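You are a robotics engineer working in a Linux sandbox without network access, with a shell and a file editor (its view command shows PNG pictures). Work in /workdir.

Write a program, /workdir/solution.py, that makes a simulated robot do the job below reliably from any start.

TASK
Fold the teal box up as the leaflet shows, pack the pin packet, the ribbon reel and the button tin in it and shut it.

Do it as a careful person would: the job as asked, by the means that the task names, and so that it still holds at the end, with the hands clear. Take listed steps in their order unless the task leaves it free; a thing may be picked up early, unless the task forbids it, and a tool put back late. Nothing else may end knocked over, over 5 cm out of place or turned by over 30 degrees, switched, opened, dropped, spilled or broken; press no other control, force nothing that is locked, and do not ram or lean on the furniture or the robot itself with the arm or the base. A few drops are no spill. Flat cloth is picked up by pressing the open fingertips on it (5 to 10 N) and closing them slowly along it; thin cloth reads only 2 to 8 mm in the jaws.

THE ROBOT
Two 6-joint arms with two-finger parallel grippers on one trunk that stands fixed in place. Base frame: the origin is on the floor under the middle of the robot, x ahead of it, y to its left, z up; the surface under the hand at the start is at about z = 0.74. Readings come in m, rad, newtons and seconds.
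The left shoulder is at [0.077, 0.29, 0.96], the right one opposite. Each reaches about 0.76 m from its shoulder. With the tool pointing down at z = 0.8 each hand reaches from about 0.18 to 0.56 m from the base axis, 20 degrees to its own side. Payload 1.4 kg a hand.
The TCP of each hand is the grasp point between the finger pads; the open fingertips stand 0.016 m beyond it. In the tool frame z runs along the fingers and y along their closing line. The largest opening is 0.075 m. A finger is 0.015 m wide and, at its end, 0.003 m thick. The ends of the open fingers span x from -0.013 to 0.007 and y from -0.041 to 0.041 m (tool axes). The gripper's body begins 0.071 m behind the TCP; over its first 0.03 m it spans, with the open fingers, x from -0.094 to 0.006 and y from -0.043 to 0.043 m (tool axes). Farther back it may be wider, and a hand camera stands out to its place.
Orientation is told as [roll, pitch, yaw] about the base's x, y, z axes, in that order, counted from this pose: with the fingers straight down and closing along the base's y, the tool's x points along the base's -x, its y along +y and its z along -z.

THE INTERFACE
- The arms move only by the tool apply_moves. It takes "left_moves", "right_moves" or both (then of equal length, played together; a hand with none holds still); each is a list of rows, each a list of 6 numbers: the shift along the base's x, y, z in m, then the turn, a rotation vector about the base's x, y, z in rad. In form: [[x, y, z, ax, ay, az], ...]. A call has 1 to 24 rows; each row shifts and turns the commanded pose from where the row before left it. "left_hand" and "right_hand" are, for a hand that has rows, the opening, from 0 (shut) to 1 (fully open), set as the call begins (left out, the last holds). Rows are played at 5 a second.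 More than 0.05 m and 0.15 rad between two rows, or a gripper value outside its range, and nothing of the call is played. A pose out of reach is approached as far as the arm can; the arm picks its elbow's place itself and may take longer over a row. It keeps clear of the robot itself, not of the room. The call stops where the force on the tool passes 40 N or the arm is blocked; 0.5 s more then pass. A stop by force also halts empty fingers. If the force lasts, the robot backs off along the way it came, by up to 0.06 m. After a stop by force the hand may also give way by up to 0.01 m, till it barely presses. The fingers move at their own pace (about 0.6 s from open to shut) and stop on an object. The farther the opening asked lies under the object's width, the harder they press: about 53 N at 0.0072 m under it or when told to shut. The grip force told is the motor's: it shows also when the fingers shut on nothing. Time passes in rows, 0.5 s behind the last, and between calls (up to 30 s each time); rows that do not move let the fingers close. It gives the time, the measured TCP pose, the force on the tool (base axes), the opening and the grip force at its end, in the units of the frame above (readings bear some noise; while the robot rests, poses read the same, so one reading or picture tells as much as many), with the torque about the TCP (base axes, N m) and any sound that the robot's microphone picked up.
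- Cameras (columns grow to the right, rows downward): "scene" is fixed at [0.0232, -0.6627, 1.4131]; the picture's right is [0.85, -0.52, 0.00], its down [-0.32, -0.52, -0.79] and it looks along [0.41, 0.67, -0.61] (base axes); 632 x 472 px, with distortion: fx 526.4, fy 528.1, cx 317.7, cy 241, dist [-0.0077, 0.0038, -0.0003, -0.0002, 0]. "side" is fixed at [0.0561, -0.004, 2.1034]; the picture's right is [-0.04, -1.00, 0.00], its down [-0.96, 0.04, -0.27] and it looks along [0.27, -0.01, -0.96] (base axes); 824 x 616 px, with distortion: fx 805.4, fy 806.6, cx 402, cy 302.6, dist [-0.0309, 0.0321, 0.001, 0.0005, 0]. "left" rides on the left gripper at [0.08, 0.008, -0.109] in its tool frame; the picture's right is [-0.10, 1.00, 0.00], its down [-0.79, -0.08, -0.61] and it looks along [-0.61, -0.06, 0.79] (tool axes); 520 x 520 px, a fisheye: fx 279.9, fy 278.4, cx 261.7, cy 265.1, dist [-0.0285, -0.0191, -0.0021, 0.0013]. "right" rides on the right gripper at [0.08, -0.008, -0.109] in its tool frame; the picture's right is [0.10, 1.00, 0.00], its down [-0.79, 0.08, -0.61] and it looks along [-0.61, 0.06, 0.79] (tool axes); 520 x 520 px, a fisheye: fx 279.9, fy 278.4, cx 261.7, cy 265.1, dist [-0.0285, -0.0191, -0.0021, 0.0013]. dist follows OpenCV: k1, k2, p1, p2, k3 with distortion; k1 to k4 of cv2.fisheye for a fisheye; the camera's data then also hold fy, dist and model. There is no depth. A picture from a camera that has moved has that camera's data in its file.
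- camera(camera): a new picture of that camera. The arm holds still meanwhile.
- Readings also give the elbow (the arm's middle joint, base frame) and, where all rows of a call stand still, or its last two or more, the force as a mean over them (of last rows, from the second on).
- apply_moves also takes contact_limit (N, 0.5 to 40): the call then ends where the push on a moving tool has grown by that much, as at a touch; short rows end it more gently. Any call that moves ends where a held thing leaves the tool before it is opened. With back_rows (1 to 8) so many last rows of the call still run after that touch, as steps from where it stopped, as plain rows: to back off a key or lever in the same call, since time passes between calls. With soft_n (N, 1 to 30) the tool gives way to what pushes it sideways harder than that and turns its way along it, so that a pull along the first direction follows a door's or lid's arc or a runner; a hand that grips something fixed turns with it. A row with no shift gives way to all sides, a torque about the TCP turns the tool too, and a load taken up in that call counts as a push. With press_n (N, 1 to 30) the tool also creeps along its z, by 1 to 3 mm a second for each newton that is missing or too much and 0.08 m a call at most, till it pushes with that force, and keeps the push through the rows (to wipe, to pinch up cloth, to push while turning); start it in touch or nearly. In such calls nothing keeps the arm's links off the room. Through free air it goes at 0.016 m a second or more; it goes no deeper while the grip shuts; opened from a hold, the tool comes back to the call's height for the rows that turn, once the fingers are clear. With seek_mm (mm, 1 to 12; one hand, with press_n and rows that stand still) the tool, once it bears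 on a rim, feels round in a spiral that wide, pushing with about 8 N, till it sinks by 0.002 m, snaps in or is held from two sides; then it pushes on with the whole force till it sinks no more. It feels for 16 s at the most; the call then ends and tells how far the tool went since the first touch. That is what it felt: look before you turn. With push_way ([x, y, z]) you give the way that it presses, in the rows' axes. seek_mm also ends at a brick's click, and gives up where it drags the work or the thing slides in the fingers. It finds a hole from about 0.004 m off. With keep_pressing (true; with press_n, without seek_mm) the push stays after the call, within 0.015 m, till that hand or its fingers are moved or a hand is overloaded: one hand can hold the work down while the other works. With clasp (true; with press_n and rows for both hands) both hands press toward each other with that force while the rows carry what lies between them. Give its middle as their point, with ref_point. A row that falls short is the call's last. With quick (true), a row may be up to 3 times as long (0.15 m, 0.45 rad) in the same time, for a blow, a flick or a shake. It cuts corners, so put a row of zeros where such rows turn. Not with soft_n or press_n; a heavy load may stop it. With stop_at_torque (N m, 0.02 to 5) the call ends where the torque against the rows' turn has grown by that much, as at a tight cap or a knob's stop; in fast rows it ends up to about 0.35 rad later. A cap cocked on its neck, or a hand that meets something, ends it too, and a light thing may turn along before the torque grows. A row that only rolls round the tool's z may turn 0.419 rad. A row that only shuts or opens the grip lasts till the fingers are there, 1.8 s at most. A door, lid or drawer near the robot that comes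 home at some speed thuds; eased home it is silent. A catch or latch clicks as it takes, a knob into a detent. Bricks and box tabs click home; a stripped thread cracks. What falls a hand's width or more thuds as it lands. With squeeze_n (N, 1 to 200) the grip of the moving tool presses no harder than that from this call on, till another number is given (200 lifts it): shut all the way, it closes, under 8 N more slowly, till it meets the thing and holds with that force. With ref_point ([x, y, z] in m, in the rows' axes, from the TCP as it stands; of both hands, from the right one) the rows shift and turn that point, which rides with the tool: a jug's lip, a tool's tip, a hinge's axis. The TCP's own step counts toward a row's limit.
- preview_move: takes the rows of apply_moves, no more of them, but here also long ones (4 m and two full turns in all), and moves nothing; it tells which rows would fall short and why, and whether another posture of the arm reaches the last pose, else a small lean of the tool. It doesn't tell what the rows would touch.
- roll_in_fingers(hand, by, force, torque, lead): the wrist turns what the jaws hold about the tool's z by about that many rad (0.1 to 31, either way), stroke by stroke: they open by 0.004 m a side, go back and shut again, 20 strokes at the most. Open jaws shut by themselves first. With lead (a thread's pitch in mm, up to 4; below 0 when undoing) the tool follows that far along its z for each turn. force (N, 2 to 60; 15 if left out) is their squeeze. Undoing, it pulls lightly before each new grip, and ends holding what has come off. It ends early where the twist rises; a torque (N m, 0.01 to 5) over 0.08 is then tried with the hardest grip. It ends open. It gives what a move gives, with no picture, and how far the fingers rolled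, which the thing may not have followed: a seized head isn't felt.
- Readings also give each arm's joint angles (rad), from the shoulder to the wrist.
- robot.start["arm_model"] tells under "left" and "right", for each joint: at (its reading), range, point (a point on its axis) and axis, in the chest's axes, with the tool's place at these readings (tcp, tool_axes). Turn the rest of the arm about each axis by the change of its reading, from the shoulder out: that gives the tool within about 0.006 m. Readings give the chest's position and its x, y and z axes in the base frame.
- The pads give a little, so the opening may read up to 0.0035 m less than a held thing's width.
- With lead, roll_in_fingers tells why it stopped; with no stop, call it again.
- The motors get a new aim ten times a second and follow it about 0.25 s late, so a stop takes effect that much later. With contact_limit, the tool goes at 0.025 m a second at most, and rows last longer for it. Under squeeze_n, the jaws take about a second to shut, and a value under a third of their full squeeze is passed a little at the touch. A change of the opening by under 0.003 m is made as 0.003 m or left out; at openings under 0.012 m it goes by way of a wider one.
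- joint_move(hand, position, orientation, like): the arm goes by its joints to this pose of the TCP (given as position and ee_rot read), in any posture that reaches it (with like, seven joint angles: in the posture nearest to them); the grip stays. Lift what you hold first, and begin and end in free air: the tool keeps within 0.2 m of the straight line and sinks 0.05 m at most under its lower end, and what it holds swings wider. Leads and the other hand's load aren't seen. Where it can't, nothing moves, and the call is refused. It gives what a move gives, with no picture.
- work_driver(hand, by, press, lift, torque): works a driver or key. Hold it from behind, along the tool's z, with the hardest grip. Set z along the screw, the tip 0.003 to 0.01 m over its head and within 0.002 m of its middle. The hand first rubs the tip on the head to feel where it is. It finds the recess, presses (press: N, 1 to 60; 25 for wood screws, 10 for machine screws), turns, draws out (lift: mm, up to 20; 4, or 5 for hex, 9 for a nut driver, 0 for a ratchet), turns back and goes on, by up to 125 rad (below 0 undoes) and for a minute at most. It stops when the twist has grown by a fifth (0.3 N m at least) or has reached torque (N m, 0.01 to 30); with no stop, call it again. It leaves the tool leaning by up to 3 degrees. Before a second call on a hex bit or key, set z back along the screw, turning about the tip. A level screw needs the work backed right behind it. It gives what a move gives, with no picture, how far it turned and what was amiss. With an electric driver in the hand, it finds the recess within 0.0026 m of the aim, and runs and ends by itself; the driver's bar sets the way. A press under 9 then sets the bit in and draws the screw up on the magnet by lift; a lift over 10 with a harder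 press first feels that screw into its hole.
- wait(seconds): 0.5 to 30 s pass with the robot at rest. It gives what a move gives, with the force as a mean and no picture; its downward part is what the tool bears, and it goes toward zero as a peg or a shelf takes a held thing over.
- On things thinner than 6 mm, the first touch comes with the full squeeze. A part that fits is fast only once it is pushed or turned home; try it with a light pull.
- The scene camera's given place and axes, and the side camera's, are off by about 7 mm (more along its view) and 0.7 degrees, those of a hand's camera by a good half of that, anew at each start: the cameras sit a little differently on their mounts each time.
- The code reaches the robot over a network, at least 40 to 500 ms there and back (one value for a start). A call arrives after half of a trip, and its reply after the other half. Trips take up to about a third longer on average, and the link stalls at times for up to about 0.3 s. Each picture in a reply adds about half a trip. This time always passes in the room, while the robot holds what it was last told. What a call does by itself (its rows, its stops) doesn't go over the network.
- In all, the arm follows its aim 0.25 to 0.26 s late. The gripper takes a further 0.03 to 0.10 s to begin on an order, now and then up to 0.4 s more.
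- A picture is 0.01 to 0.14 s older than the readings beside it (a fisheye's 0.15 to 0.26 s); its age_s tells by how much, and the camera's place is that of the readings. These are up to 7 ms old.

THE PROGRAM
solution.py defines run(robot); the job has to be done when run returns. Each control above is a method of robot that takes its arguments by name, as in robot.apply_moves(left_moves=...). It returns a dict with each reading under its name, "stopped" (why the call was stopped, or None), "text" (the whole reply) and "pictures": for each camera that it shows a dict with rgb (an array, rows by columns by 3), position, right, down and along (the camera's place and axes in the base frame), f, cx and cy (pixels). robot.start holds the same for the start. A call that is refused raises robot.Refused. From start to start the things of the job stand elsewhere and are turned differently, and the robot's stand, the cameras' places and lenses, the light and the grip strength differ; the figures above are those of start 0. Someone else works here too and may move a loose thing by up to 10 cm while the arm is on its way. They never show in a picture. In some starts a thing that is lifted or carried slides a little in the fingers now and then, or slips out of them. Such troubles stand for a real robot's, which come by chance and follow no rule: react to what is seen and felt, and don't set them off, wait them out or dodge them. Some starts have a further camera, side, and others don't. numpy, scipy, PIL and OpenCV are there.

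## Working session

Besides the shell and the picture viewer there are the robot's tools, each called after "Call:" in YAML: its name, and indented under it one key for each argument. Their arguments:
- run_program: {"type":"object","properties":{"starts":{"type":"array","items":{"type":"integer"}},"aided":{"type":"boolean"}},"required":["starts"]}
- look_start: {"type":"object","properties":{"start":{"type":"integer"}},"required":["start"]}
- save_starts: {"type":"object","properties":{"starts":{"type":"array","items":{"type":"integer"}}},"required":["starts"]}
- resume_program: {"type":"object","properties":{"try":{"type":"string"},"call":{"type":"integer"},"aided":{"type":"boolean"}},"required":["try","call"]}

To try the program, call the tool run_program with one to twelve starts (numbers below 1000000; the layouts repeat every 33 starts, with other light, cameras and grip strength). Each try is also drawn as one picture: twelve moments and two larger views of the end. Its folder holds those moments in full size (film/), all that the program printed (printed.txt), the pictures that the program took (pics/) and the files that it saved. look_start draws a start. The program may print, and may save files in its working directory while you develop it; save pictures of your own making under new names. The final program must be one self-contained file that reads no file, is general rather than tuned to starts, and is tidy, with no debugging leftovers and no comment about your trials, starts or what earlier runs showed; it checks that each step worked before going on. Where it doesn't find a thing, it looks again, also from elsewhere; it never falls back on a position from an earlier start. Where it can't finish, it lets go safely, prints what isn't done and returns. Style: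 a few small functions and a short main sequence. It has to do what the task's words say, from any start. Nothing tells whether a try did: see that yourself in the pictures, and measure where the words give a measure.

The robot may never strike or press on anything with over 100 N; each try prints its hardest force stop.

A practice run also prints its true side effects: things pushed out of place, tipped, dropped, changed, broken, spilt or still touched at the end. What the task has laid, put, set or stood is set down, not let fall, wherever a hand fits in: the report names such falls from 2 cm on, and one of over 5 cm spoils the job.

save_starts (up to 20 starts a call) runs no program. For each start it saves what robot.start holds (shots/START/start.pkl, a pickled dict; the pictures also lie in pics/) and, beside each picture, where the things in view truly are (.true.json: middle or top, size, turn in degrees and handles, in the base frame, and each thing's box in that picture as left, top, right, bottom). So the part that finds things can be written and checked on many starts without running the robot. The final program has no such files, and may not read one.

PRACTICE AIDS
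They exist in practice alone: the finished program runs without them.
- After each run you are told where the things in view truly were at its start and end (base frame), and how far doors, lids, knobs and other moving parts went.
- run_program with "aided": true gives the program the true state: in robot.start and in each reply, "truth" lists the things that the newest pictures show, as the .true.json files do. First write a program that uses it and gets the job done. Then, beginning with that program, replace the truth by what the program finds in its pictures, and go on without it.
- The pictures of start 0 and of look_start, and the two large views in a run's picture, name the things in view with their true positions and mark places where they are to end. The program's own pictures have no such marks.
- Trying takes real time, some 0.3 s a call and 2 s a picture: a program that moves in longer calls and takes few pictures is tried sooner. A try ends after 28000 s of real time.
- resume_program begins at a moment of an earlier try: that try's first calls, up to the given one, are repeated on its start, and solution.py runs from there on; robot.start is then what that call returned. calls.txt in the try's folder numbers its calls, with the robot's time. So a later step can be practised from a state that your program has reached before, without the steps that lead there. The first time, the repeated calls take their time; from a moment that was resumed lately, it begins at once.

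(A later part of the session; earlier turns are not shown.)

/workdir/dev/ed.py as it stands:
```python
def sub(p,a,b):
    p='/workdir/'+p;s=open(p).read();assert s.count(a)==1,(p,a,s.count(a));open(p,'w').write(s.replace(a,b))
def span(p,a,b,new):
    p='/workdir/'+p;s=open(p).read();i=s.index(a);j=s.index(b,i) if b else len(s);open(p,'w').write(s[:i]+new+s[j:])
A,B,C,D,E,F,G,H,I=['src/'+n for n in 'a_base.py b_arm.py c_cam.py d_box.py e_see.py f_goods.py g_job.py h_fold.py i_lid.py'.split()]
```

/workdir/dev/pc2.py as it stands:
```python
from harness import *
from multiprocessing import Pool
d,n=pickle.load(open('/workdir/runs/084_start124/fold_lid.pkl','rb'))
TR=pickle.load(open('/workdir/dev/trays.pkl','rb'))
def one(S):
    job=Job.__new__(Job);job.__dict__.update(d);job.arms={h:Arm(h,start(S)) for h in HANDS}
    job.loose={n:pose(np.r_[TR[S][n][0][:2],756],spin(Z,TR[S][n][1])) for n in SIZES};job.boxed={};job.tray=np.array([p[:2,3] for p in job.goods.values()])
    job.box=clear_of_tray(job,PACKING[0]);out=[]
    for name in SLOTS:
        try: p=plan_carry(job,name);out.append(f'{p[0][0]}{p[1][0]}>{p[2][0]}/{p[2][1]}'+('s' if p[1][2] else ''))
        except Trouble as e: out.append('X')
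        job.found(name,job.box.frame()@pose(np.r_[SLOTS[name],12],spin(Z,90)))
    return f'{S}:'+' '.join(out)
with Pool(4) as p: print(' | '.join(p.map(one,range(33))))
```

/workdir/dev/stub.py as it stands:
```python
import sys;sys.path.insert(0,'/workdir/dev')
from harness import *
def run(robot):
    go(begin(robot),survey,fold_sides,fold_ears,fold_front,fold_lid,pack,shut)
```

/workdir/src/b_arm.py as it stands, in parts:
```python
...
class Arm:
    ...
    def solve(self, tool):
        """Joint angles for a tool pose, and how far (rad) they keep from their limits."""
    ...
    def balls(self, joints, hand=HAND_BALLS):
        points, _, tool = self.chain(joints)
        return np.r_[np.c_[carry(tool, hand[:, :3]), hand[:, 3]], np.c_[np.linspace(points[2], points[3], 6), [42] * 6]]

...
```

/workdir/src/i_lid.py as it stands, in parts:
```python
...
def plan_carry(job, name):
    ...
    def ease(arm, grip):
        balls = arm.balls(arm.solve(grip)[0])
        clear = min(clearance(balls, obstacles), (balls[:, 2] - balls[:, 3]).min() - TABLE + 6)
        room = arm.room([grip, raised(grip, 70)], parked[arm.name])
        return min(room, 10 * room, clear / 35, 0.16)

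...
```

```bash
cd /workdir/dev; cat > /tmp/e7.py <<'E'
from ed import *
sub(I,'''        balls = arm.balls(arm.solve(grip)[0])
        clear''','''        balls = np.concatenate([arm.balls(arm.solve(grip)[0]) + [0, 0, height, 0] for height in (0, 25, 50)])
        clear''')
E
PYTHONPATH=. python3 /tmp/e7.py; python3 pc2.py | tr '|' '\n' | grep -v "l28>28/-90 l47>47/-90 l35>35/-90" | tr '\n' '|'; cd ..;  python3 dev/dry2.py 25 2>&1 | cut -c1-600; rm -rf old/src_087; cp -r src old/src_087
```

```text
0:l14>28/-90 r21>21/-90 r14>14/90 | 1:l28>28/-90 l47>47/-90 r21>21/90 | 2:l28>28/-90 r14>14/-90 r14>14/90 | 9:l28>28/-90 r7>7/90 r0>0/-90 | 11:l28>28/-90 r28>28/-70 r21>21/90 | 12:r14>14/90 r28>28/-70 l35>35/-90 | 13:l28>28/-90 r14>14/-90 r14>14/90 | 14:l28>28/-90 l47>47/-90 r14>14/90 | 15:r0>0/90 r0>0/90 r0>0/-90 | 16:r0>0/90 r0>0/90 r21>21/90 | 20:l28>28/-90 r28>28/-70 l35>35/-90 | 21:r14>14/90 r28>28/-70 l35>35/-70 | 23:l28>28/-90 l47>47/-90 r47>35/-70 | 25:r51>14/90s l53>47/-90s l47>35/-90 | 26:l28>28/-90 r14>14/-90 r14>14/90 | 29:r14>14/90 r28>28/-70 l35>35/-90 | 30:l42>42/-90 l47>47/-90 l35>35/-90 | 32:l28>28/-90 l47>47/-90 r21>21/90|25 t922 F89 Rim80 In98 B88 Lid92 Fl87 LS90 LF90 LB90 LW96 RS90 RF90 RB90 RW96
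    sides:0.06/154/17 _ears:0.25/41/71 front:0.26/214/44 d_lid:0.17/59/17 r51>14/90 l53>47/-90 l47>42/-110 pack:0.10/168/0 shut:0.15/47/37
```

Call:
run_program:
  starts: [157,151,147,141,139,133,137,140,142,143,145,146]
  aided: true

```text
start 157: the program ran to its end; ended at 1307 s after 562 calls; force stops 1, the hardest at 40 N; side effects: none; picture: runs/087_start157/film.png
truly, at the start (base frame, m): teal box middle [0.494, -0.261, 0.741], turned -172.0 degrees; pin packet middle [0.715, -0.06, 0.756], turned -169.0 degrees; teal box inside top [0.494, -0.263, 0.743], turned -172.0 degrees; ribbon reel middle [0.699, 0.014, 0.756], turned 8.0 degrees; button tin middle [0.697, 0.09, 0.756], turned -180.0 degrees; teal box right front ear middle [0.378, -0.177, 0.741], turned to -0.0 degrees (shut 90.0, open 0.0); teal box right side middle [0.392, -0.276, 0.741], turned to 0.0 degrees (shut 90.0, open 0.0); teal box front wall middle [0.48, -0.164, 0.741], turned to -0.0 degrees (shut 90.0, open 0.0); teal box wall top middle [0.476, -0.139, 0.741], turned to -0.0 degrees (shut 90.0, open 0.0); teal box inner wall middle [0.473, -0.115, 0.741], turned to 0.0 degrees (shut 90.0, open 0.0); teal box right back ear middle [0.407, -0.373, 0.741], turned to 0.0 degrees (shut 90.0, open 0.0); yellow t-shirt middle [0.691, 0.307, 0.772], its own corners (two of the hem, then the upper outer ends) [[0.687, 0.386, 0.741], [0.695, 0.314, 0.741], [0.593, 0.258, 0.741], [0.768, 0.362, 0.741]], the middle of its top edge [0.668, 0.223, 0.745], 20% lying open; teal box back wall middle [0.508, -0.358, 0.741], turned to -0.0 degrees (shut 90.0, open 0.0); sewing caddy middle [0.677, 0.64, 0.767], turned -90.0 degrees; teal box left front ear middle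 [0.581, -0.147, 0.741], turned to -0.0 degrees (shut 90.0, open 0.0); teal box right lid wing middle [0.43, -0.467, 0.741], turned to 0.0 degrees (shut 90.0, open 0.0)
truly, at the end (base frame, m): teal box middle [0.406, -0.173, 0.741], turned -179.0 degrees; pin packet middle [0.366, -0.198, 0.753], turned -92.0 degrees; teal box inside top [0.406, -0.175, 0.743], turned -179.0 degrees; ribbon reel middle [0.44, -0.209, 0.753], turned -54.0 degrees; button tin middle [0.436, -0.152, 0.753], turned 131.0 degrees; teal box right back ear middle [0.35, -0.248, 0.763], turned to 89.4 degrees (shut 90.0, open 0.0); teal box back wall middle [0.408, -0.251, 0.763], turned to 87.3 degrees (shut 90.0, open 0.0); teal box right lid wing middle [0.33, -0.18, 0.765], turned to 94.1 degrees (shut 90.0, open 0.0); teal box right side middle [0.324, -0.175, 0.763], turned to 89.7 degrees (shut 90.0, open 0.0); teal box lid middle [0.406, -0.18, 0.781], turned to 95.4 degrees (shut 90.0, open 0.0); teal box left back ear middle [0.465, -0.245, 0.763], turned to 89.5 degrees (shut 90.0, open 0.0); teal box right front ear middle [0.35, -0.101, 0.763], turned to 89.5 degrees (shut 90.0, open 0.0); teal box left lid wing middle [0.483, -0.177, 0.765], turned to 90.4 degrees (shut 90.0, open 0.0); teal box left side middle [0.488, -0.172, 0.763], turned to 89.7 degrees (shut 90.0, open 0.0); teal box wall top middle [0.404, -0.1, 0.785], turned to 81.1 degrees (shut 90.0, open 0.0); teal box lid flap middle [0.405, -0.108, 0.761], turned to 84.2 degrees (shut 90.0, open 0.0)
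truly, parts that move: teal box right front ear turns from 90 (shut) to 0 (open) degrees: -0 at the start, -9.7 to 151.3 on the way, 89.5 at the end; teal box right side turns from 90 (shut) to 0 (open) degrees: 0 at the start, 0 to 139 on the way, 89.7 at the end; teal box front wall turns from 90 (shut) to 0 (open) degrees: -0 at the start, -0.1 to 90.7 on the way, 89.4 at the end; teal box wall top turns from 90 (shut) to 0 (open) degrees: -0 at the start, -0 to 88.4 on the way, 81.1 at the end; teal box inner wall turns from 90 (shut) to 0 (open) degrees: 0 at the start, 0 to 108 on the way, 97.8 at the end; teal box right back ear turns from 90 (shut) to 0 (open) degrees: 0 at the start, -9.6 to 140.8 on the way, 89.4 at the end; teal box back wall turns from 90 (shut) to 0 (open) degrees: -0 at the start, -3.1 to 90.6 on the way, 87.3 at the end; teal box left front ear turns from 90 (shut) to 0 (open) degrees: -0 at the start, -28.5 to 156.2 on the way, 89.5 at the end
t1307 F90 Rim80 In98 B88 Lid92 Fl75 LS90 LF95 LB91 LW92 RS90 RF90 RB85 RW96

start 151: the program ran to its end; ended at 1408 s after 625 calls; force stops 0; side effects: none; picture: runs/087_start151/film.png
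truly, at the start (base frame, m): teal box middle [0.33, -0.127, 0.741], turned 172.0 degrees; pin packet middle [0.487, 0.228, 0.756], turned -93.0 degrees; teal box inside top [0.33, -0.128, 0.743], turned 172.0 degrees; ribbon reel middle [0.412, 0.232, 0.756], turned 84.0 degrees; button tin middle [0.337, 0.249, 0.756], turned -104.0 degrees; teal box right front ear middle [0.242, -0.013, 0.741], turned to -0.0 degrees (shut 90.0, open 0.0); teal box front wall middle [0.344, -0.029, 0.741], turned to -0.0 degrees (shut 90.0, open 0.0); teal box wall top middle [0.347, -0.005, 0.741], turned to -0.0 degrees (shut 90.0, open 0.0); teal box right side middle [0.228, -0.112, 0.741], turned to 0.0 degrees (shut 90.0, open 0.0); teal box inner wall middle [0.351, 0.02, 0.741], turned to 0.0 degrees (shut 90.0, open 0.0); teal box left front ear middle [0.446, -0.042, 0.741], turned to -0.0 degrees (shut 90.0, open 0.0); teal box right back ear middle [0.214, -0.209, 0.741], turned to 0.0 degrees (shut 90.0, open 0.0); teal box back wall middle [0.316, -0.224, 0.741], turned to -0.0 degrees (shut 90.0, open 0.0); teal box left side middle [0.432, -0.141, 0.741], turned to 0.0 degrees (shut 90.0, open 0.0); goods tray middle [0.412, 0.236, 0.745], turned -96.0 degrees; teal box left back ear middle [0.418, -0.238, 0.741], turned to 0.0 degrees (shut 90.0, open 0.0)
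truly, at the end (base frame, m): teal box middle [0.395, -0.182, 0.741], turned -180.0 degrees; pin packet middle [0.358, -0.189, 0.753], turned 90.0 degrees; teal box inside top [0.395, -0.184, 0.743], turned -180.0 degrees; ribbon reel middle [0.427, -0.221, 0.753], turned -76.0 degrees; button tin middle [0.425, -0.157, 0.753], turned 95.0 degrees; teal box right back ear middle [0.339, -0.256, 0.763], turned to 89.3 degrees (shut 90.0, open 0.0); teal box back wall middle [0.396, -0.26, 0.763], turned to 87.3 degrees (shut 90.0, open 0.0); teal box right lid wing middle [0.321, -0.187, 0.765], turned to 97.0 degrees (shut 90.0, open 0.0); teal box right side middle [0.314, -0.182, 0.763], turned to 89.7 degrees (shut 90.0, open 0.0); goods tray middle [0.412, 0.237, 0.745], turned -96.0 degrees; teal box lid middle [0.396, -0.189, 0.781], turned to 95.4 degrees (shut 90.0, open 0.0); teal box left back ear middle [0.453, -0.255, 0.763], turned to 89.3 degrees (shut 90.0, open 0.0); yellow t-shirt middle [0.541, 0.457, 0.772], its own corners (two of the hem, then the upper outer ends) [[0.537, 0.536, 0.741], [0.545, 0.464, 0.741], [0.443, 0.408, 0.741], [0.618, 0.512, 0.741]], the middle of its top edge [0.518, 0.373, 0.745], 20% lying open; teal box left lid wing middle [0.472, -0.187, 0.765], turned to 90.1 degrees (shut 90.0, open 0.0); teal box left side middle [0.477, -0.182, 0.763], turned to 89.7 degrees (shut 90.0, open 0.0); teal box wall top middle [0.395, -0.108, 0.785], turned to 83.8 degrees (shut 90.0, open 0.0)
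truly, parts that move: teal box right front ear turns from 90 (shut) to 0 (open) degrees: -0 at the start, -9 to 150.4 on the way, 89.5 at the end; teal box front wall turns from 90 (shut) to 0 (open) degrees: -0 at the start, -0 to 90.8 on the way, 89.3 at the end; teal box wall top turns from 90 (shut) to 0 (open) degrees: -0 at the start, -0 to 86.2 on the way, 83.8 at the end; teal box right side turns from 90 (shut) to 0 (open) degrees: 0 at the start, 0 to 138.7 on the way, 89.7 at the end; teal box inner wall turns from 90 (shut) to 0 (open) degrees: 0 at the start, -0.1 to 111 on the way, 95.2 at the end; teal box left front ear turns from 90 (shut) to 0 (open) degrees: -0 at the start, -29.1 to 155.6 on the way, 89.5 at the end; teal box right back ear turns from 90 (shut) to 0 (open) degrees: 0 at the start, -9 to 149.3 on the way, 89.3 at the end; teal box back wall turns from 90 (shut) to 0 (open) degrees: -0 at the start, -0.7 to 90.6 on the way, 87.3 at the end
t1408 F87 Rim80 In98 B93 Lid90 Fl75 LS91 LF92 LB90 LW93 RS88 RF90 RB89 RW99

start 147: the program ran to its end; ended at 1441 s after 713 calls; force stops 1, the hardest at 40 N; side effects: none; picture: runs/087_start147/film.png
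truly, at the start (base frame, m): teal box middle [0.416, -0.252, 0.741], turned -115.0 degrees; pin packet middle [0.25, -0.008, 0.756], turned 87.0 degrees; teal box inside top [0.417, -0.253, 0.743], turned -115.0 degrees; ribbon reel middle [0.326, -0.011, 0.756], turned -96.0 degrees; button tin middle [0.4, -0.028, 0.756], turned 76.0 degrees; goods tray middle [0.325, -0.016, 0.745], turned 84.0 degrees; teal box right front ear middle [0.281, -0.303, 0.741], turned to -0.0 degrees (shut 90.0, open 0.0); teal box front wall middle [0.327, -0.21, 0.741], turned to -0.0 degrees (shut 90.0, open 0.0); teal box wall top middle [0.304, -0.2, 0.741], turned to -0.0 degrees (shut 90.0, open 0.0); teal box inner wall middle [0.282, -0.189, 0.741], turned to 0.0 degrees (shut 90.0, open 0.0); teal box right side middle [0.372, -0.345, 0.741], turned to 0.0 degrees (shut 90.0, open 0.0); teal box left front ear middle [0.369, -0.116, 0.741], turned to -0.0 degrees (shut 90.0, open 0.0); teal box left side middle [0.46, -0.159, 0.741], turned to 0.0 degrees (shut 90.0, open 0.0); teal box right back ear middle [0.46, -0.387, 0.741], turned to 0.0 degrees (shut 90.0, open 0.0); teal box back wall middle [0.505, -0.294, 0.741], turned to -0.0 degrees (shut 90.0, open 0.0); teal box left back ear middle [0.548, -0.2, 0.741], turned to 0.0 degrees (shut 90.0, open 0.0)
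truly, at the end (base frame, m): teal box middle [0.417, -0.224, 0.741], turned 171.0 degrees; pin packet middle [0.38, -0.225, 0.753], turned 81.0 degrees; teal box inside top [0.417, -0.226, 0.743], turned 171.0 degrees; ribbon reel middle [0.442, -0.269, 0.753], turned -144.0 degrees; button tin middle [0.448, -0.214, 0.753], turned -115.0 degrees; teal box right back ear middle [0.349, -0.288, 0.763], turned to 89.5 degrees (shut 90.0, open 0.0); teal box back wall middle [0.405, -0.301, 0.763], turned to 87.2 degrees (shut 90.0, open 0.0); teal box right lid wing middle [0.341, -0.217, 0.765], turned to 92.4 degrees (shut 90.0, open 0.0); teal box right side middle [0.337, -0.211, 0.763], turned to 89.7 degrees (shut 90.0, open 0.0); teal box lid middle [0.416, -0.231, 0.781], turned to 95.4 degrees (shut 90.0, open 0.0); teal box left back ear middle [0.462, -0.306, 0.763], turned to 89.3 degrees (shut 90.0, open 0.0); teal box left lid wing middle [0.493, -0.242, 0.765], turned to 89.1 degrees (shut 90.0, open 0.0); yellow t-shirt middle [0.541, 0.307, 0.772], its own corners (two of the hem, then the upper outer ends) [[0.537, 0.386, 0.741], [0.545, 0.314, 0.741], [0.443, 0.258, 0.741], [0.618, 0.362, 0.741]], the middle of its top edge [0.518, 0.223, 0.745], 20% lying open; teal box right front ear middle [0.375, -0.143, 0.763], turned to 89.5 degrees (shut 90.0, open 0.0); teal box left side middle [0.498, -0.237, 0.763], turned to 89.7 degrees (shut 90.0, open 0.0); teal box wall top middle [0.429, -0.152, 0.785], turned to 82.7 degrees (shut 90.0, open 0.0)
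truly, parts that move: teal box right front ear turns from 90 (shut) to 0 (open) degrees: -0 at the start, -9.6 to 145.8 on the way, 89.5 at the end; teal box front wall turns from 90 (shut) to 0 (open) degrees: -0 at the start, -0.1 to 90.9 on the way, 89.4 at the end; teal box wall top turns from 90 (shut) to 0 (open) degrees: -0 at the start, -0 to 88.1 on the way, 82.7 at the end; teal box inner wall turns from 90 (shut) to 0 (open) degrees: 0 at the start, 0 to 113.3 on the way, 96.2 at the end; teal box right side turns from 90 (shut) to 0 (open) degrees: 0 at the start, 0 to 139 on the way, 89.7 at the end; teal box left front ear turns from 90 (shut) to 0 (open) degrees: -0 at the start, -27.9 to 154.7 on the way, 89.5 at the end; teal box left side turns from 90 (shut) to 0 (open) degrees: 0 at the start, 0 to 146.5 on the way, 89.7 at the end; teal box right back ear turns from 90 (shut) to 0 (open) degrees: 0 at the start, -9.6 to 147.3 on the way, 89.5 at the end
t1441 F90 Rim81 In98 B89 Lid96 Fl87 LS91 LF90 LB91 LW90 RS89 RF88 RB88 RW94

start 141: the program ran to its end; ended at 1339 s after 604 calls; force stops 0; side effects: none; picture: runs/087_start141/film.png
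truly, at the start (base frame, m): teal box middle [0.437, -0.236, 0.741], turned -101.0 degrees; pin packet middle [0.522, 0.022, 0.756], turned -91.0 degrees; teal box inside top [0.439, -0.237, 0.743], turned -101.0 degrees; ribbon reel middle [0.447, 0.023, 0.756], turned 86.0 degrees; button tin middle [0.372, 0.038, 0.756], turned -102.0 degrees; teal box wall top middle [0.316, -0.214, 0.741], turned to -0.0 degrees (shut 90.0, open 0.0); teal box front wall middle [0.34, -0.218, 0.741], turned to -0.0 degrees (shut 90.0, open 0.0); teal box inner wall middle [0.292, -0.209, 0.741], turned to 0.0 degrees (shut 90.0, open 0.0); teal box right front ear middle [0.319, -0.319, 0.741], turned to -0.0 degrees (shut 90.0, open 0.0); teal box left front ear middle [0.357, -0.117, 0.741], turned to -0.0 degrees (shut 90.0, open 0.0); teal box right side middle [0.418, -0.338, 0.741], turned to 0.0 degrees (shut 90.0, open 0.0); teal box left side middle [0.456, -0.135, 0.741], turned to 0.0 degrees (shut 90.0, open 0.0); teal box back wall middle [0.533, -0.255, 0.741], turned to -0.0 degrees (shut 90.0, open 0.0); teal box right back ear middle [0.514, -0.356, 0.741], turned to 0.0 degrees (shut 90.0, open 0.0); teal box left back ear middle [0.552, -0.153, 0.741], turned to 0.0 degrees (shut 90.0, open 0.0); goods tray middle [0.447, 0.028, 0.745], turned -94.0 degrees
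truly, at the end (base frame, m): teal box middle [0.406, -0.184, 0.741], turned 178.0 degrees; pin packet middle [0.367, -0.191, 0.753], turned -92.0 degrees; teal box inside top [0.406, -0.185, 0.743], turned 178.0 degrees; ribbon reel middle [0.431, -0.225, 0.753], turned 50.0 degrees; button tin middle [0.434, -0.167, 0.753], turned 36.0 degrees; teal box right back ear middle [0.346, -0.255, 0.763], turned to 89.5 degrees (shut 90.0, open 0.0); teal box back wall middle [0.403, -0.261, 0.763], turned to 87.3 degrees (shut 90.0, open 0.0); teal box right lid wing middle [0.33, -0.186, 0.765], turned to 93.3 degrees (shut 90.0, open 0.0); teal box right side middle [0.324, -0.181, 0.763], turned to 89.7 degrees (shut 90.0, open 0.0); teal box left back ear middle [0.461, -0.259, 0.763], turned to 89.6 degrees (shut 90.0, open 0.0); teal box lid middle [0.406, -0.191, 0.781], turned to 95.4 degrees (shut 90.0, open 0.0); teal box left lid wing middle [0.483, -0.191, 0.765], turned to 89.6 degrees (shut 90.0, open 0.0); teal box right front ear middle [0.354, -0.109, 0.763], turned to 89.5 degrees (shut 90.0, open 0.0); teal box left side middle [0.487, -0.186, 0.763], turned to 89.7 degrees (shut 90.0, open 0.0); teal box wall top middle [0.408, -0.11, 0.785], turned to 81.0 degrees (shut 90.0, open 0.0); teal box lid flap middle [0.408, -0.119, 0.761], turned to 84.2 degrees (shut 90.0, open 0.0)
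truly, parts that move: teal box wall top turns from 90 (shut) to 0 (open) degrees: -0 at the start, -0 to 91.5 on the way, 81 at the end; teal box front wall turns from 90 (shut) to 0 (open) degrees: -0 at the start, -0.1 to 90.8 on the way, 89.4 at the end; teal box inner wall turns from 90 (shut) to 0 (open) degrees: 0 at the start, 0 to 111 on the way, 98 at the end; teal box right front ear turns from 90 (shut) to 0 (open) degrees: -0 at the start, -5.2 to 151.2 on the way, 89.5 at the end; teal box left front ear turns from 90 (shut) to 0 (open) degrees: -0 at the start, -28 to 155.8 on the way, 89.5 at the end; teal box right side turns from 90 (shut) to 0 (open) degrees: 0 at the start, 0 to 136.9 on the way, 89.7 at the end; teal box left side turns from 90 (shut) to 0 (open) degrees: 0 at the start, 0 to 148.4 on the way, 89.7 at the end; teal box back wall turns from 90 (shut) to 0 (open) degrees: -0 at the start, -0.8 to 90.6 on the way, 87.3 at the end
t1339 F90 Rim80 In98 B88 Lid100 Fl87 LS90 LF88 LB93 LW91 RS90 RF90 RB85 RW95

start 139: the program ran to its end; ended at 1281 s after 621 calls; force stops 0; side effects: none; picture: runs/087_start139/film.png
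truly, at the start (base frame, m): teal box middle [0.491, -0.204, 0.741], turned -110.0 degrees; pin packet middle [0.489, 0.179, 0.756], turned 88.0 degrees; teal box inside top [0.492, -0.204, 0.743], turned -110.0 degrees; ribbon reel middle [0.565, 0.177, 0.756], turned -95.0 degrees; button tin middle [0.64, 0.162, 0.756], turned 77.0 degrees; teal box inner wall middle [0.352, -0.152, 0.741], turned to 0.0 degrees (shut 90.0, open 0.0); teal box wall top middle [0.375, -0.161, 0.741], turned to -0.0 degrees (shut 90.0, open 0.0); teal box front wall middle [0.399, -0.17, 0.741], turned to -0.0 degrees (shut 90.0, open 0.0); teal box right front ear middle [0.361, -0.266, 0.741], turned to -0.0 degrees (shut 90.0, open 0.0); teal box left front ear middle [0.433, -0.072, 0.741], turned to -0.0 degrees (shut 90.0, open 0.0); teal box right side middle [0.455, -0.301, 0.741], turned to 0.0 degrees (shut 90.0, open 0.0); teal box left side middle [0.527, -0.107, 0.741], turned to 0.0 degrees (shut 90.0, open 0.0); teal box back wall middle [0.583, -0.238, 0.741], turned to -0.0 degrees (shut 90.0, open 0.0); teal box right back ear middle [0.547, -0.334, 0.741], turned to 0.0 degrees (shut 90.0, open 0.0); yellow t-shirt middle [0.641, 0.407, 0.772], its own corners (two of the hem, then the upper outer ends) [[0.637, 0.486, 0.741], [0.645, 0.414, 0.741], [0.543, 0.358, 0.741], [0.718, 0.462, 0.741]], the middle of its top edge [0.618, 0.323, 0.745], 20% lying open; teal box left back ear middle [0.618, -0.141, 0.741], turned to 0.0 degrees (shut 90.0, open 0.0)
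truly, at the end (base frame, m): teal box middle [0.4, -0.178, 0.741], turned 179.0 degrees; pin packet middle [0.363, -0.186, 0.753], turned 90.0 degrees; teal box inside top [0.4, -0.18, 0.743], turned 179.0 degrees; ribbon reel middle [0.429, -0.224, 0.753], turned 136.0 degrees; button tin middle [0.431, -0.162, 0.753], turned -25.0 degrees; teal box right back ear middle [0.342, -0.251, 0.763], turned to 89.5 degrees (shut 90.0, open 0.0); teal box back wall middle [0.399, -0.256, 0.763], turned to 87.3 degrees (shut 90.0, open 0.0); teal box right lid wing middle [0.324, -0.182, 0.765], turned to 92.9 degrees (shut 90.0, open 0.0); teal box right side middle [0.319, -0.177, 0.763], turned to 89.7 degrees (shut 90.0, open 0.0); teal box left back ear middle [0.457, -0.252, 0.763], turned to 89.6 degrees (shut 90.0, open 0.0); teal box lid middle [0.4, -0.185, 0.781], turned to 95.4 degrees (shut 90.0, open 0.0); teal box left lid wing middle [0.477, -0.184, 0.765], turned to 90.3 degrees (shut 90.0, open 0.0); teal box left side middle [0.482, -0.179, 0.763], turned to 89.7 degrees (shut 90.0, open 0.0); teal box wall top middle [0.401, -0.105, 0.785], turned to 84.3 degrees (shut 90.0, open 0.0); teal box lid flap middle [0.401, -0.113, 0.761], turned to 84.2 degrees (shut 90.0, open 0.0); teal box inner wall middle [0.401, -0.109, 0.764], turned to 94.7 degrees (shut 90.0, open 0.0)
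truly, parts that move: teal box inner wall turns from 90 (shut) to 0 (open) degrees: 0 at the start, 0 to 111.2 on the way, 94.7 at the end; teal box wall top turns from 90 (shut) to 0 (open) degrees: -0 at the start, -0 to 84.9 on the way, 84.3 at the end; teal box front wall turns from 90 (shut) to 0 (open) degrees: -0 at the start, -0.1 to 90.8 on the way, 89.3 at the end; teal box right front ear turns from 90 (shut) to 0 (open) degrees: -0 at the start, -11.1 to 151.7 on the way, 89.5 at the end; teal box left front ear turns from 90 (shut) to 0 (open) degrees: -0 at the start, -27.9 to 155.6 on the way, 89.5 at the end; teal box right side turns from 90 (shut) to 0 (open) degrees: 0 at the start, 0 to 141.4 on the way, 89.7 at the end; teal box left side turns from 90 (shut) to 0 (open) degrees: 0 at the start, 0 to 146.6 on the way, 89.7 at the end; teal box back wall turns from 90 (shut) to 0 (open) degrees: -0 at the start, -0.6 to 90.6 on the way, 87.3 at the end
t1281 F90 Rim80 In99 B88 Lid96 Fl87 LS90 LF92 LB92 LW92 RS90 RF90 RB90 RW95

start 133: the program ran to its end; ended at 1330 s after 598 calls; force stops 0; side effects: none; picture: runs/087_start133/film.png
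truly, at the start (base frame, m): teal box middle [0.384, -0.097, 0.741], turned -163.0 degrees; pin packet middle [0.398, 0.299, 0.756], turned -19.0 degrees; teal box inside top [0.384, -0.099, 0.743], turned -163.0 degrees; ribbon reel middle [0.375, 0.227, 0.756], turned 158.0 degrees; button tin middle [0.339, 0.16, 0.756], turned -30.0 degrees; goods tray middle [0.371, 0.229, 0.745], turned -22.0 degrees; teal box right side middle [0.285, -0.127, 0.741], turned to 0.0 degrees (shut 90.0, open 0.0); teal box front wall middle [0.355, -0.003, 0.741], turned to -0.0 degrees (shut 90.0, open 0.0); teal box right front ear middle [0.256, -0.032, 0.741], turned to -0.0 degrees (shut 90.0, open 0.0); teal box wall top middle [0.348, 0.021, 0.741], turned to -0.0 degrees (shut 90.0, open 0.0); teal box inner wall middle [0.34, 0.044, 0.741], turned to 0.0 degrees (shut 90.0, open 0.0); teal box back wall middle [0.413, -0.191, 0.741], turned to -0.0 degrees (shut 90.0, open 0.0); teal box right back ear middle [0.314, -0.221, 0.741], turned to 0.0 degrees (shut 90.0, open 0.0); teal box left side middle [0.482, -0.067, 0.741], turned to 0.0 degrees (shut 90.0, open 0.0); teal box left front ear middle [0.453, 0.029, 0.741], turned to -0.0 degrees (shut 90.0, open 0.0); teal box left back ear middle [0.511, -0.16, 0.741], turned to 0.0 degrees (shut 90.0, open 0.0)
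truly, at the end (base frame, m): teal box middle [0.398, -0.174, 0.741], turned 179.0 degrees; pin packet middle [0.361, -0.18, 0.753], turned -91.0 degrees; teal box inside top [0.398, -0.176, 0.743], turned 179.0 degrees; ribbon reel middle [0.428, -0.211, 0.753], turned 1.0 degrees; button tin middle [0.429, -0.153, 0.753], turned -48.0 degrees; teal box right back ear middle [0.34, -0.247, 0.763], turned to 89.3 degrees (shut 90.0, open 0.0); teal box back wall middle [0.397, -0.252, 0.763], turned to 87.3 degrees (shut 90.0, open 0.0); goods tray middle [0.371, 0.229, 0.745], turned -22.0 degrees; teal box right lid wing middle [0.323, -0.178, 0.765], turned to 95.2 degrees (shut 90.0, open 0.0); teal box right side middle [0.317, -0.173, 0.763], turned to 89.7 degrees (shut 90.0, open 0.0); teal box left back ear middle [0.454, -0.249, 0.763], turned to 89.3 degrees (shut 90.0, open 0.0); teal box lid middle [0.398, -0.181, 0.781], turned to 95.4 degrees (shut 90.0, open 0.0); yellow t-shirt middle [0.541, 0.507, 0.772], its own corners (two of the hem, then the upper outer ends) [[0.537, 0.586, 0.741], [0.545, 0.514, 0.741], [0.443, 0.458, 0.741], [0.618, 0.562, 0.741]], the middle of its top edge [0.518, 0.423, 0.745], 20% lying open; teal box left lid wing middle [0.475, -0.18, 0.765], turned to 89.9 degrees (shut 90.0, open 0.0); teal box right front ear middle [0.345, -0.1, 0.763], turned to 89.5 degrees (shut 90.0, open 0.0); teal box left side middle [0.48, -0.176, 0.763], turned to 89.7 degrees (shut 90.0, open 0.0)
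truly, parts that move: teal box right side turns from 90 (shut) to 0 (open) degrees: 0 at the start, 0 to 141.1 on the way, 89.7 at the end; teal box front wall turns from 90 (shut) to 0 (open) degrees: -0 at the start, -0.1 to 90.9 on the way, 89.3 at the end; teal box right front ear turns from 90 (shut) to 0 (open) degrees: -0 at the start, -10.2 to 152.1 on the way, 89.5 at the end; teal box wall top turns from 90 (shut) to 0 (open) degrees: -0 at the start, -0 to 87.2 on the way, 86.7 at the end; teal box inner wall turns from 90 (shut) to 0 (open) degrees: 0 at the start, 0 to 111.3 on the way, 92.3 at the end; teal box back wall turns from 90 (shut) to 0 (open) degrees: -0 at the start, -1.1 to 90.6 on the way, 87.3 at the end; teal box right back ear turns from 90 (shut) to 0 (open) degrees: 0 at the start, -10.5 to 147.4 on the way, 89.3 at the end; teal box left side turns from 90 (shut) to 0 (open) degrees: 0 at the start, 0 to 142.7 on the way, 89.7 at the end
t1330 F91 Rim80 In98 B86 Lid96 Fl75 LS90 LF93 LB92 LW91 RS90 RF89 RB87 RW97

start 137: the program ran to its end; ended at 1317 s after 553 calls; force stops 0; side effects: none; picture: runs/087_start137/film.png
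truly, at the start (base frame, m): teal box middle [0.446, -0.124, 0.741], turned -153.0 degrees; pin packet middle [0.603, 0.094, 0.756], turned -177.0 degrees; teal box inside top [0.446, -0.126, 0.743], turned -153.0 degrees; ribbon reel middle [0.598, 0.169, 0.756], turned 0.0 degrees; button tin middle [0.608, 0.245, 0.756], turned 172.0 degrees; teal box right front ear middle [0.308, -0.083, 0.741], turned to -0.0 degrees (shut 90.0, open 0.0); teal box right side middle [0.354, -0.172, 0.741], turned to 0.0 degrees (shut 90.0, open 0.0); teal box front wall middle [0.4, -0.037, 0.741], turned to -0.0 degrees (shut 90.0, open 0.0); teal box wall top middle [0.389, -0.015, 0.741], turned to -0.0 degrees (shut 90.0, open 0.0); teal box inner wall middle [0.378, 0.007, 0.741], turned to 0.0 degrees (shut 90.0, open 0.0); teal box right back ear middle [0.399, -0.259, 0.741], turned to 0.0 degrees (shut 90.0, open 0.0); teal box back wall middle [0.491, -0.212, 0.741], turned to -0.0 degrees (shut 90.0, open 0.0); teal box left front ear middle [0.491, 0.012, 0.741], turned to -0.0 degrees (shut 90.0, open 0.0); teal box left side middle [0.537, -0.077, 0.741], turned to 0.0 degrees (shut 90.0, open 0.0); teal box right lid wing middle [0.452, -0.34, 0.741], turned to 0.0 degrees (shut 90.0, open 0.0); goods tray middle [0.603, 0.169, 0.745], turned 180.0 degrees
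truly, at the end (base frame, m): teal box middle [0.397, -0.167, 0.741], turned 179.0 degrees; pin packet middle [0.359, -0.171, 0.753], turned 89.0 degrees; teal box inside top [0.397, -0.169, 0.743], turned 179.0 degrees; ribbon reel middle [0.426, -0.209, 0.753], turned -128.0 degrees; button tin middle [0.425, -0.143, 0.753], turned 36.0 degrees; teal box right back ear middle [0.339, -0.24, 0.763], turned to 89.3 degrees (shut 90.0, open 0.0); teal box back wall middle [0.396, -0.245, 0.763], turned to 87.3 degrees (shut 90.0, open 0.0); teal box right lid wing middle [0.322, -0.171, 0.765], turned to 95.3 degrees (shut 90.0, open 0.0); teal box right side middle [0.316, -0.166, 0.763], turned to 89.7 degrees (shut 90.0, open 0.0); teal box left back ear middle [0.454, -0.241, 0.763], turned to 89.7 degrees (shut 90.0, open 0.0); teal box lid middle [0.397, -0.174, 0.781], turned to 95.4 degrees (shut 90.0, open 0.0); teal box left lid wing middle [0.474, -0.173, 0.765], turned to 89.7 degrees (shut 90.0, open 0.0); yellow t-shirt middle [0.591, 0.407, 0.772], its own corners (two of the hem, then the upper outer ends) [[0.587, 0.486, 0.741], [0.595, 0.414, 0.741], [0.493, 0.358, 0.741], [0.668, 0.462, 0.741]], the middle of its top edge [0.568, 0.323, 0.745], 20% lying open; teal box right front ear middle [0.344, -0.093, 0.763], turned to 89.5 degrees (shut 90.0, open 0.0); teal box left side middle [0.479, -0.168, 0.763], turned to 89.7 degrees (shut 90.0, open 0.0); teal box wall top middle [0.398, -0.094, 0.785], turned to 80.6 degrees (shut 90.0, open 0.0)
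truly, parts that move: teal box right front ear turns from 90 (shut) to 0 (open) degrees: -0 at the start, -9 to 150.5 on the way, 89.5 at the end; teal box right side turns from 90 (shut) to 0 (open) degrees: 0 at the start, 0 to 140.5 on the way, 89.7 at the end; teal box front wall turns from 90 (shut) to 0 (open) degrees: -0 at the start, -0.1 to 91.3 on the way, 89.4 at the end; teal box wall top turns from 90 (shut) to 0 (open) degrees: -0 at the start, -0 to 89 on the way, 80.6 at the end; teal box inner wall turns from 90 (shut) to 0 (open) degrees: 0 at the start, 0 to 110.2 on the way, 98.3 at the end; teal box right back ear turns from 90 (shut) to 0 (open) degrees: 0 at the start, -9.4 to 150.5 on the way, 89.3 at the end; teal box back wall turns from 90 (shut) to 0 (open) degrees: -0 at the start, -1.7 to 90.6 on the way, 87.3 at the end; teal box left front ear turns from 90 (shut) to 0 (open) degrees: -0 at the start, -11 to 156.3 on the way, 89.5 at the end
t1317 F92 Rim80 In98 B86 Lid96 Fl75 LS91 LF92 LB90 LW94 RS90 RF89 RB91 RW98

start 140: the program ran to its end; ended at 1258 s after 631 calls; force stops 0; side effects: none; picture: runs/087_start140/film.png
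truly, at the start (base frame, m): teal box middle [0.409, -0.145, 0.741], turned -89.0 degrees; pin packet middle [0.428, 0.155, 0.756], turned 138.0 degrees; teal box inside top [0.41, -0.145, 0.743], turned -89.0 degrees; ribbon reel middle [0.477, 0.212, 0.756], turned -45.0 degrees; button tin middle [0.538, 0.259, 0.756], turned 127.0 degrees; teal box left front ear middle [0.307, -0.043, 0.741], turned to -0.0 degrees (shut 90.0, open 0.0); teal box inner wall middle [0.261, -0.147, 0.741], turned to 0.0 degrees (shut 90.0, open 0.0); teal box wall top middle [0.286, -0.146, 0.741], turned to -0.0 degrees (shut 90.0, open 0.0); teal box front wall middle [0.31, -0.146, 0.741], turned to -0.0 degrees (shut 90.0, open 0.0); teal box left side middle [0.408, -0.042, 0.741], turned to 0.0 degrees (shut 90.0, open 0.0); teal box right front ear middle [0.31, -0.249, 0.741], turned to -0.0 degrees (shut 90.0, open 0.0); teal box left back ear middle [0.505, -0.041, 0.741], turned to 0.0 degrees (shut 90.0, open 0.0); teal box right side middle [0.41, -0.248, 0.741], turned to 0.0 degrees (shut 90.0, open 0.0); goods tray middle [0.481, 0.208, 0.745], turned 135.0 degrees; teal box back wall middle [0.507, -0.144, 0.741], turned to -0.0 degrees (shut 90.0, open 0.0); teal box right back ear middle [0.507, -0.247, 0.741], turned to 0.0 degrees (shut 90.0, open 0.0)
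truly, at the end (base frame, m): teal box middle [0.384, -0.177, 0.741], turned 178.0 degrees; pin packet middle [0.346, -0.181, 0.753], turned 88.0 degrees; teal box inside top [0.384, -0.179, 0.743], turned 178.0 degrees; ribbon reel middle [0.41, -0.214, 0.753], turned 159.0 degrees; button tin middle [0.414, -0.157, 0.753], turned -39.0 degrees; teal box right back ear middle [0.324, -0.249, 0.763], turned to 89.6 degrees (shut 90.0, open 0.0); teal box back wall middle [0.382, -0.255, 0.763], turned to 87.3 degrees (shut 90.0, open 0.0); teal box right lid wing middle [0.308, -0.18, 0.765], turned to 94.0 degrees (shut 90.0, open 0.0); teal box right side middle [0.302, -0.175, 0.763], turned to 89.7 degrees (shut 90.0, open 0.0); teal box left back ear middle [0.439, -0.252, 0.763], turned to 89.5 degrees (shut 90.0, open 0.0); yellow t-shirt middle [0.541, 0.457, 0.772], its own corners (two of the hem, then the upper outer ends) [[0.537, 0.536, 0.741], [0.545, 0.464, 0.741], [0.443, 0.408, 0.741], [0.618, 0.512, 0.741]], the middle of its top edge [0.518, 0.373, 0.745], 20% lying open; teal box lid middle [0.384, -0.184, 0.781], turned to 95.4 degrees (shut 90.0, open 0.0); goods tray middle [0.481, 0.208, 0.745], turned 135.0 degrees; teal box left lid wing middle [0.461, -0.184, 0.765], turned to 89.7 degrees (shut 90.0, open 0.0); teal box right front ear middle [0.331, -0.102, 0.763], turned to 89.5 degrees (shut 90.0, open 0.0); teal box left side middle [0.465, -0.179, 0.763], turned to 89.7 degrees (shut 90.0, open 0.0)
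truly, parts that move: teal box left front ear turns from 90 (shut) to 0 (open) degrees: -0 at the start, -28.5 to 155.8 on the way, 89.5 at the end; teal box inner wall turns from 90 (shut) to 0 (open) degrees: 0 at the start, -0.1 to 111.5 on the way, 99 at the end; teal box wall top turns from 90 (shut) to 0 (open) degrees: -0 at the start, -0 to 85.9 on the way, 79.9 at the end; teal box front wall turns from 90 (shut) to 0 (open) degrees: -0 at the start, -0.1 to 90.7 on the way, 89.4 at the end; teal box left side turns from 90 (shut) to 0 (open) degrees: 0 at the start, 0 to 146.7 on the way, 89.7 at the end; teal box right front ear turns from 90 (shut) to 0 (open) degrees: -0 at the start, -15.5 to 149.4 on the way, 89.5 at the end; teal box left back ear turns from 90 (shut) to 0 (open) degrees: 0 at the start, -28.4 to 155.5 on the way, 89.5 at the end; teal box right side turns from 90 (shut) to 0 (open) degrees: 0 at the start, 0 to 143.4 on the way, 89.7 at the end
t1258 F90 Rim80 In99 B87 Lid92 Fl75 LS90 LF91 LB91 LW91 RS90 RF88 RB86 RW96

start 142: the program ran to its end; ended at 1192 s after 601 calls; force stops 0; side effects: none; picture: runs/087_start142/film.png
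truly, at the start (base frame, m): teal box middle [0.398, -0.086, 0.741], turned -161.0 degrees; pin packet middle [0.637, 0.275, 0.756], turned -4.0 degrees; teal box inside top [0.399, -0.087, 0.743], turned -161.0 degrees; ribbon reel middle [0.633, 0.2, 0.756], turned 173.0 degrees; button tin middle [0.615, 0.125, 0.756], turned -15.0 degrees; teal box right front ear middle [0.268, -0.024, 0.741], turned to -0.0 degrees (shut 90.0, open 0.0); teal box right side middle [0.3, -0.119, 0.741], turned to 0.0 degrees (shut 90.0, open 0.0); teal box front wall middle [0.366, 0.008, 0.741], turned to -0.0 degrees (shut 90.0, open 0.0); teal box wall top middle [0.358, 0.031, 0.741], turned to -0.0 degrees (shut 90.0, open 0.0); teal box right back ear middle [0.332, -0.211, 0.741], turned to 0.0 degrees (shut 90.0, open 0.0); teal box inner wall middle [0.35, 0.054, 0.741], turned to 0.0 degrees (shut 90.0, open 0.0); teal box back wall middle [0.43, -0.179, 0.741], turned to -0.0 degrees (shut 90.0, open 0.0); teal box left front ear middle [0.463, 0.043, 0.741], turned to -0.0 degrees (shut 90.0, open 0.0); teal box left side middle [0.496, -0.052, 0.741], turned to 0.0 degrees (shut 90.0, open 0.0); teal box right lid wing middle [0.372, -0.299, 0.741], turned to 0.0 degrees (shut 90.0, open 0.0); teal box lid middle [0.46, -0.267, 0.741], turned to 0.0 degrees (shut 90.0, open 0.0)
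truly, at the end (base frame, m): teal box middle [0.387, -0.181, 0.741], turned 178.0 degrees; pin packet middle [0.349, -0.187, 0.753], turned -92.0 degrees; teal box inside top [0.387, -0.183, 0.743], turned 178.0 degrees; ribbon reel middle [0.414, -0.224, 0.753], turned 42.0 degrees; button tin middle [0.42, -0.156, 0.753], turned -139.0 degrees; teal box right lid wing middle [0.309, -0.246, 0.843], turned to 94.8 degrees (shut 90.0, open 0.0); teal box lid flap middle [0.385, -0.237, 0.927], turned to 21.2 degrees (shut 90.0, open 0.0); teal box lid middle [0.384, -0.265, 0.844], turned to 53.5 degrees (shut 90.0, open 0.0); teal box right back ear middle [0.327, -0.253, 0.763], turned to 87.9 degrees (shut 90.0, open 0.0); teal box back wall middle [0.383, -0.271, 0.758], turned to 51.6 degrees (shut 90.0, open 0.0); teal box left lid wing middle [0.461, -0.252, 0.843], turned to 90.0 degrees (shut 90.0, open 0.0); teal box right side middle [0.305, -0.178, 0.763], turned to 89.0 degrees (shut 90.0, open 0.0); teal box left back ear middle [0.441, -0.257, 0.763], turned to 89.1 degrees (shut 90.0, open 0.0); teal box right front ear middle [0.335, -0.105, 0.763], turned to 89.5 degrees (shut 90.0, open 0.0); teal box left side middle [0.469, -0.184, 0.763], turned to 89.1 degrees (shut 90.0, open 0.0); teal box wall top middle [0.39, -0.107, 0.785], turned to 87.2 degrees (shut 90.0, open 0.0)
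truly, parts that move: teal box right front ear turns from 90 (shut) to 0 (open) degrees: -0 at the start, -9.8 to 150.3 on the way, 89.5 at the end; teal box right side turns from 90 (shut) to 0 (open) degrees: 0 at the start, 0 to 140.9 on the way, 89 at the end; teal box front wall turns from 90 (shut) to 0 (open) degrees: -0 at the start, -0.1 to 91.6 on the way, 89.3 at the end; teal box wall top turns from 90 (shut) to 0 (open) degrees: -0 at the start, -0 to 87.3 on the way, 87.2 at the end; teal box right back ear turns from 90 (shut) to 0 (open) degrees: 0 at the start, -10.1 to 152 on the way, 87.9 at the end; teal box inner wall turns from 90 (shut) to 0 (open) degrees: 0 at the start, 0 to 110.2 on the way, 91.8 at the end; teal box back wall turns from 90 (shut) to 0 (open) degrees: -0 at the start, -1.2 to 90.6 on the way, 51.6 at the end; teal box left front ear turns from 90 (shut) to 0 (open) degrees: -0 at the start, -10.2 to 156 on the way, 89.5 at the end
FAILED shut
t1192 F88 Rim80 In98 B66 Lid79 Fl23 LS90 LF88 LB90 LW92 RS89 RF90 RB92 RW95

start 143: the program ran to its end; ended at 1473 s after 736 calls; force stops 0; side effects: none; picture: runs/087_start143/film.png
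truly, at the start (base frame, m): teal box middle [0.444, -0.252, 0.741], turned 177.0 degrees; pin packet middle [0.525, 0.12, 0.756], turned -88.0 degrees; teal box inside top [0.444, -0.253, 0.743], turned 177.0 degrees; ribbon reel middle [0.449, 0.117, 0.756], turned 89.0 degrees; button tin middle [0.374, 0.127, 0.756], turned -99.0 degrees; teal box right front ear middle [0.347, -0.145, 0.741], turned to -0.0 degrees (shut 90.0, open 0.0); teal box right side middle [0.341, -0.246, 0.741], turned to 0.0 degrees (shut 90.0, open 0.0); goods tray middle [0.45, 0.122, 0.745], turned -91.0 degrees; teal box front wall middle [0.45, -0.154, 0.741], turned to -0.0 degrees (shut 90.0, open 0.0); teal box wall top middle [0.451, -0.129, 0.741], turned to -0.0 degrees (shut 90.0, open 0.0); teal box right back ear middle [0.336, -0.343, 0.741], turned to 0.0 degrees (shut 90.0, open 0.0); teal box inner wall middle [0.453, -0.104, 0.741], turned to 0.0 degrees (shut 90.0, open 0.0); teal box back wall middle [0.438, -0.35, 0.741], turned to -0.0 degrees (shut 90.0, open 0.0); teal box left front ear middle [0.553, -0.158, 0.741], turned to -0.0 degrees (shut 90.0, open 0.0); teal box left side middle [0.547, -0.258, 0.741], turned to 0.0 degrees (shut 90.0, open 0.0); teal box right lid wing middle [0.339, -0.44, 0.741], turned to 0.0 degrees (shut 90.0, open 0.0)
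truly, at the end (base frame, m): teal box middle [0.415, -0.157, 0.741], turned -178.0 degrees; pin packet middle [0.379, -0.17, 0.753], turned -88.0 degrees; teal box inside top [0.415, -0.159, 0.743], turned -178.0 degrees; ribbon reel middle [0.449, -0.188, 0.753], turned -73.0 degrees; button tin middle [0.444, -0.134, 0.753], turned -114.0 degrees; teal box right back ear middle [0.361, -0.233, 0.763], turned to 89.6 degrees (shut 90.0, open 0.0); teal box back wall middle [0.419, -0.235, 0.763], turned to 87.3 degrees (shut 90.0, open 0.0); teal box right lid wing middle [0.339, -0.166, 0.765], turned to 92.8 degrees (shut 90.0, open 0.0); teal box right side middle [0.334, -0.161, 0.763], turned to 89.7 degrees (shut 90.0, open 0.0); teal box left back ear middle [0.476, -0.228, 0.763], turned to 89.6 degrees (shut 90.0, open 0.0); teal box lid middle [0.416, -0.164, 0.781], turned to 95.4 degrees (shut 90.0, open 0.0); teal box left lid wing middle [0.492, -0.159, 0.765], turned to 89.9 degrees (shut 90.0, open 0.0); teal box left side middle [0.497, -0.154, 0.763], turned to 89.7 degrees (shut 90.0, open 0.0); yellow t-shirt middle [0.591, 0.357, 0.772], its own corners (two of the hem, then the upper outer ends) [[0.587, 0.436, 0.741], [0.595, 0.364, 0.741], [0.493, 0.308, 0.741], [0.668, 0.412, 0.741]], the middle of its top edge [0.568, 0.273, 0.745], 20% lying open; teal box wall top middle [0.412, -0.084, 0.785], turned to 83.7 degrees (shut 90.0, open 0.0); teal box lid flap middle [0.412, -0.092, 0.761], turned to 84.2 degrees (shut 90.0, open 0.0)
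truly, parts that move: teal box right front ear turns from 90 (shut) to 0 (open) degrees: -0 at the start, -6.7 to 151.5 on the way, 89.5 at the end; teal box right side turns from 90 (shut) to 0 (open) degrees: 0 at the start, 0 to 139.4 on the way, 89.7 at the end; teal box front wall turns from 90 (shut) to 0 (open) degrees: -0 at the start, -0.1 to 91.3 on the way, 89.3 at the end; teal box wall top turns from 90 (shut) to 0 (open) degrees: -0 at the start, -0 to 113.9 on the way, 83.7 at the end; teal box right back ear turns from 90 (shut) to 0 (open) degrees: 0 at the start, -7 to 153.3 on the way, 89.6 at the end; teal box inner wall turns from 90 (shut) to 0 (open) degrees: 0 at the start, 0 to 111.3 on the way, 95.3 at the end; teal box back wall turns from 90 (shut) to 0 (open) degrees: -0 at the start, -1.1 to 90.6 on the way, 87.3 at the end; teal box left front ear turns from 90 (shut) to 0 (open) degrees: -0 at the start, -28.2 to 155.8 on the way, 89.5 at the end
t1473 F91 Rim80 In98 B87 Lid92 Fl87 LS91 LF93 LB91 LW91 RS90 RF88 RB91 RW94

start 145: the program ran to its end; ended at 1324 s after 583 calls; force stops 0; side effects: none; picture: runs/087_start145/film.png
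truly, at the start (base frame, m): teal box middle [0.429, -0.197, 0.741], turned -156.0 degrees; pin packet middle [0.287, 0.175, 0.756], turned 57.0 degrees; teal box inside top [0.43, -0.199, 0.743], turned -156.0 degrees; ribbon reel middle [0.351, 0.135, 0.756], turned -126.0 degrees; button tin middle [0.407, 0.084, 0.756], turned 46.0 degrees; goods tray middle [0.348, 0.131, 0.745], turned 54.0 degrees; teal box inner wall middle [0.37, -0.062, 0.741], turned to 0.0 degrees (shut 90.0, open 0.0); teal box right front ear middle [0.295, -0.147, 0.741], turned to -0.0 degrees (shut 90.0, open 0.0); teal box right side middle [0.335, -0.239, 0.741], turned to 0.0 degrees (shut 90.0, open 0.0); teal box wall top middle [0.38, -0.084, 0.741], turned to -0.0 degrees (shut 90.0, open 0.0); teal box front wall middle [0.39, -0.107, 0.741], turned to -0.0 degrees (shut 90.0, open 0.0); teal box left front ear middle [0.483, -0.064, 0.741], turned to -0.0 degrees (shut 90.0, open 0.0); teal box right back ear middle [0.375, -0.328, 0.741], turned to 0.0 degrees (shut 90.0, open 0.0); teal box back wall middle [0.469, -0.287, 0.741], turned to -0.0 degrees (shut 90.0, open 0.0); teal box left side middle [0.524, -0.155, 0.741], turned to 0.0 degrees (shut 90.0, open 0.0); teal box right lid wing middle [0.422, -0.412, 0.741], turned to 0.0 degrees (shut 90.0, open 0.0)
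truly, at the end (base frame, m): teal box middle [0.408, -0.172, 0.741], turned -178.0 degrees; pin packet middle [0.372, -0.185, 0.753], turned 92.0 degrees; teal box inside top [0.408, -0.174, 0.743], turned -178.0 degrees; ribbon reel middle [0.44, -0.205, 0.753], turned 86.0 degrees; button tin middle [0.434, -0.148, 0.753], turned 44.0 degrees; teal box right back ear middle [0.353, -0.247, 0.763], turned to 89.3 degrees (shut 90.0, open 0.0); teal box back wall middle [0.41, -0.25, 0.763], turned to 87.3 degrees (shut 90.0, open 0.0); teal box right lid wing middle [0.333, -0.179, 0.765], turned to 96.7 degrees (shut 90.0, open 0.0); teal box right side middle [0.327, -0.175, 0.763], turned to 89.7 degrees (shut 90.0, open 0.0); teal box lid middle [0.408, -0.179, 0.781], turned to 95.4 degrees (shut 90.0, open 0.0); teal box left back ear middle [0.467, -0.244, 0.763], turned to 89.3 degrees (shut 90.0, open 0.0); yellow t-shirt middle [0.541, 0.407, 0.772], its own corners (two of the hem, then the upper outer ends) [[0.537, 0.486, 0.741], [0.545, 0.414, 0.741], [0.443, 0.358, 0.741], [0.618, 0.462, 0.741]], the middle of its top edge [0.518, 0.323, 0.745], 20% lying open; goods tray middle [0.348, 0.131, 0.745], turned 54.0 degrees; teal box right front ear middle [0.352, -0.1, 0.763], turned to 89.5 degrees (shut 90.0, open 0.0); teal box left lid wing middle [0.485, -0.175, 0.765], turned to 89.8 degrees (shut 90.0, open 0.0); teal box wall top middle [0.406, -0.099, 0.785], turned to 83.8 degrees (shut 90.0, open 0.0)
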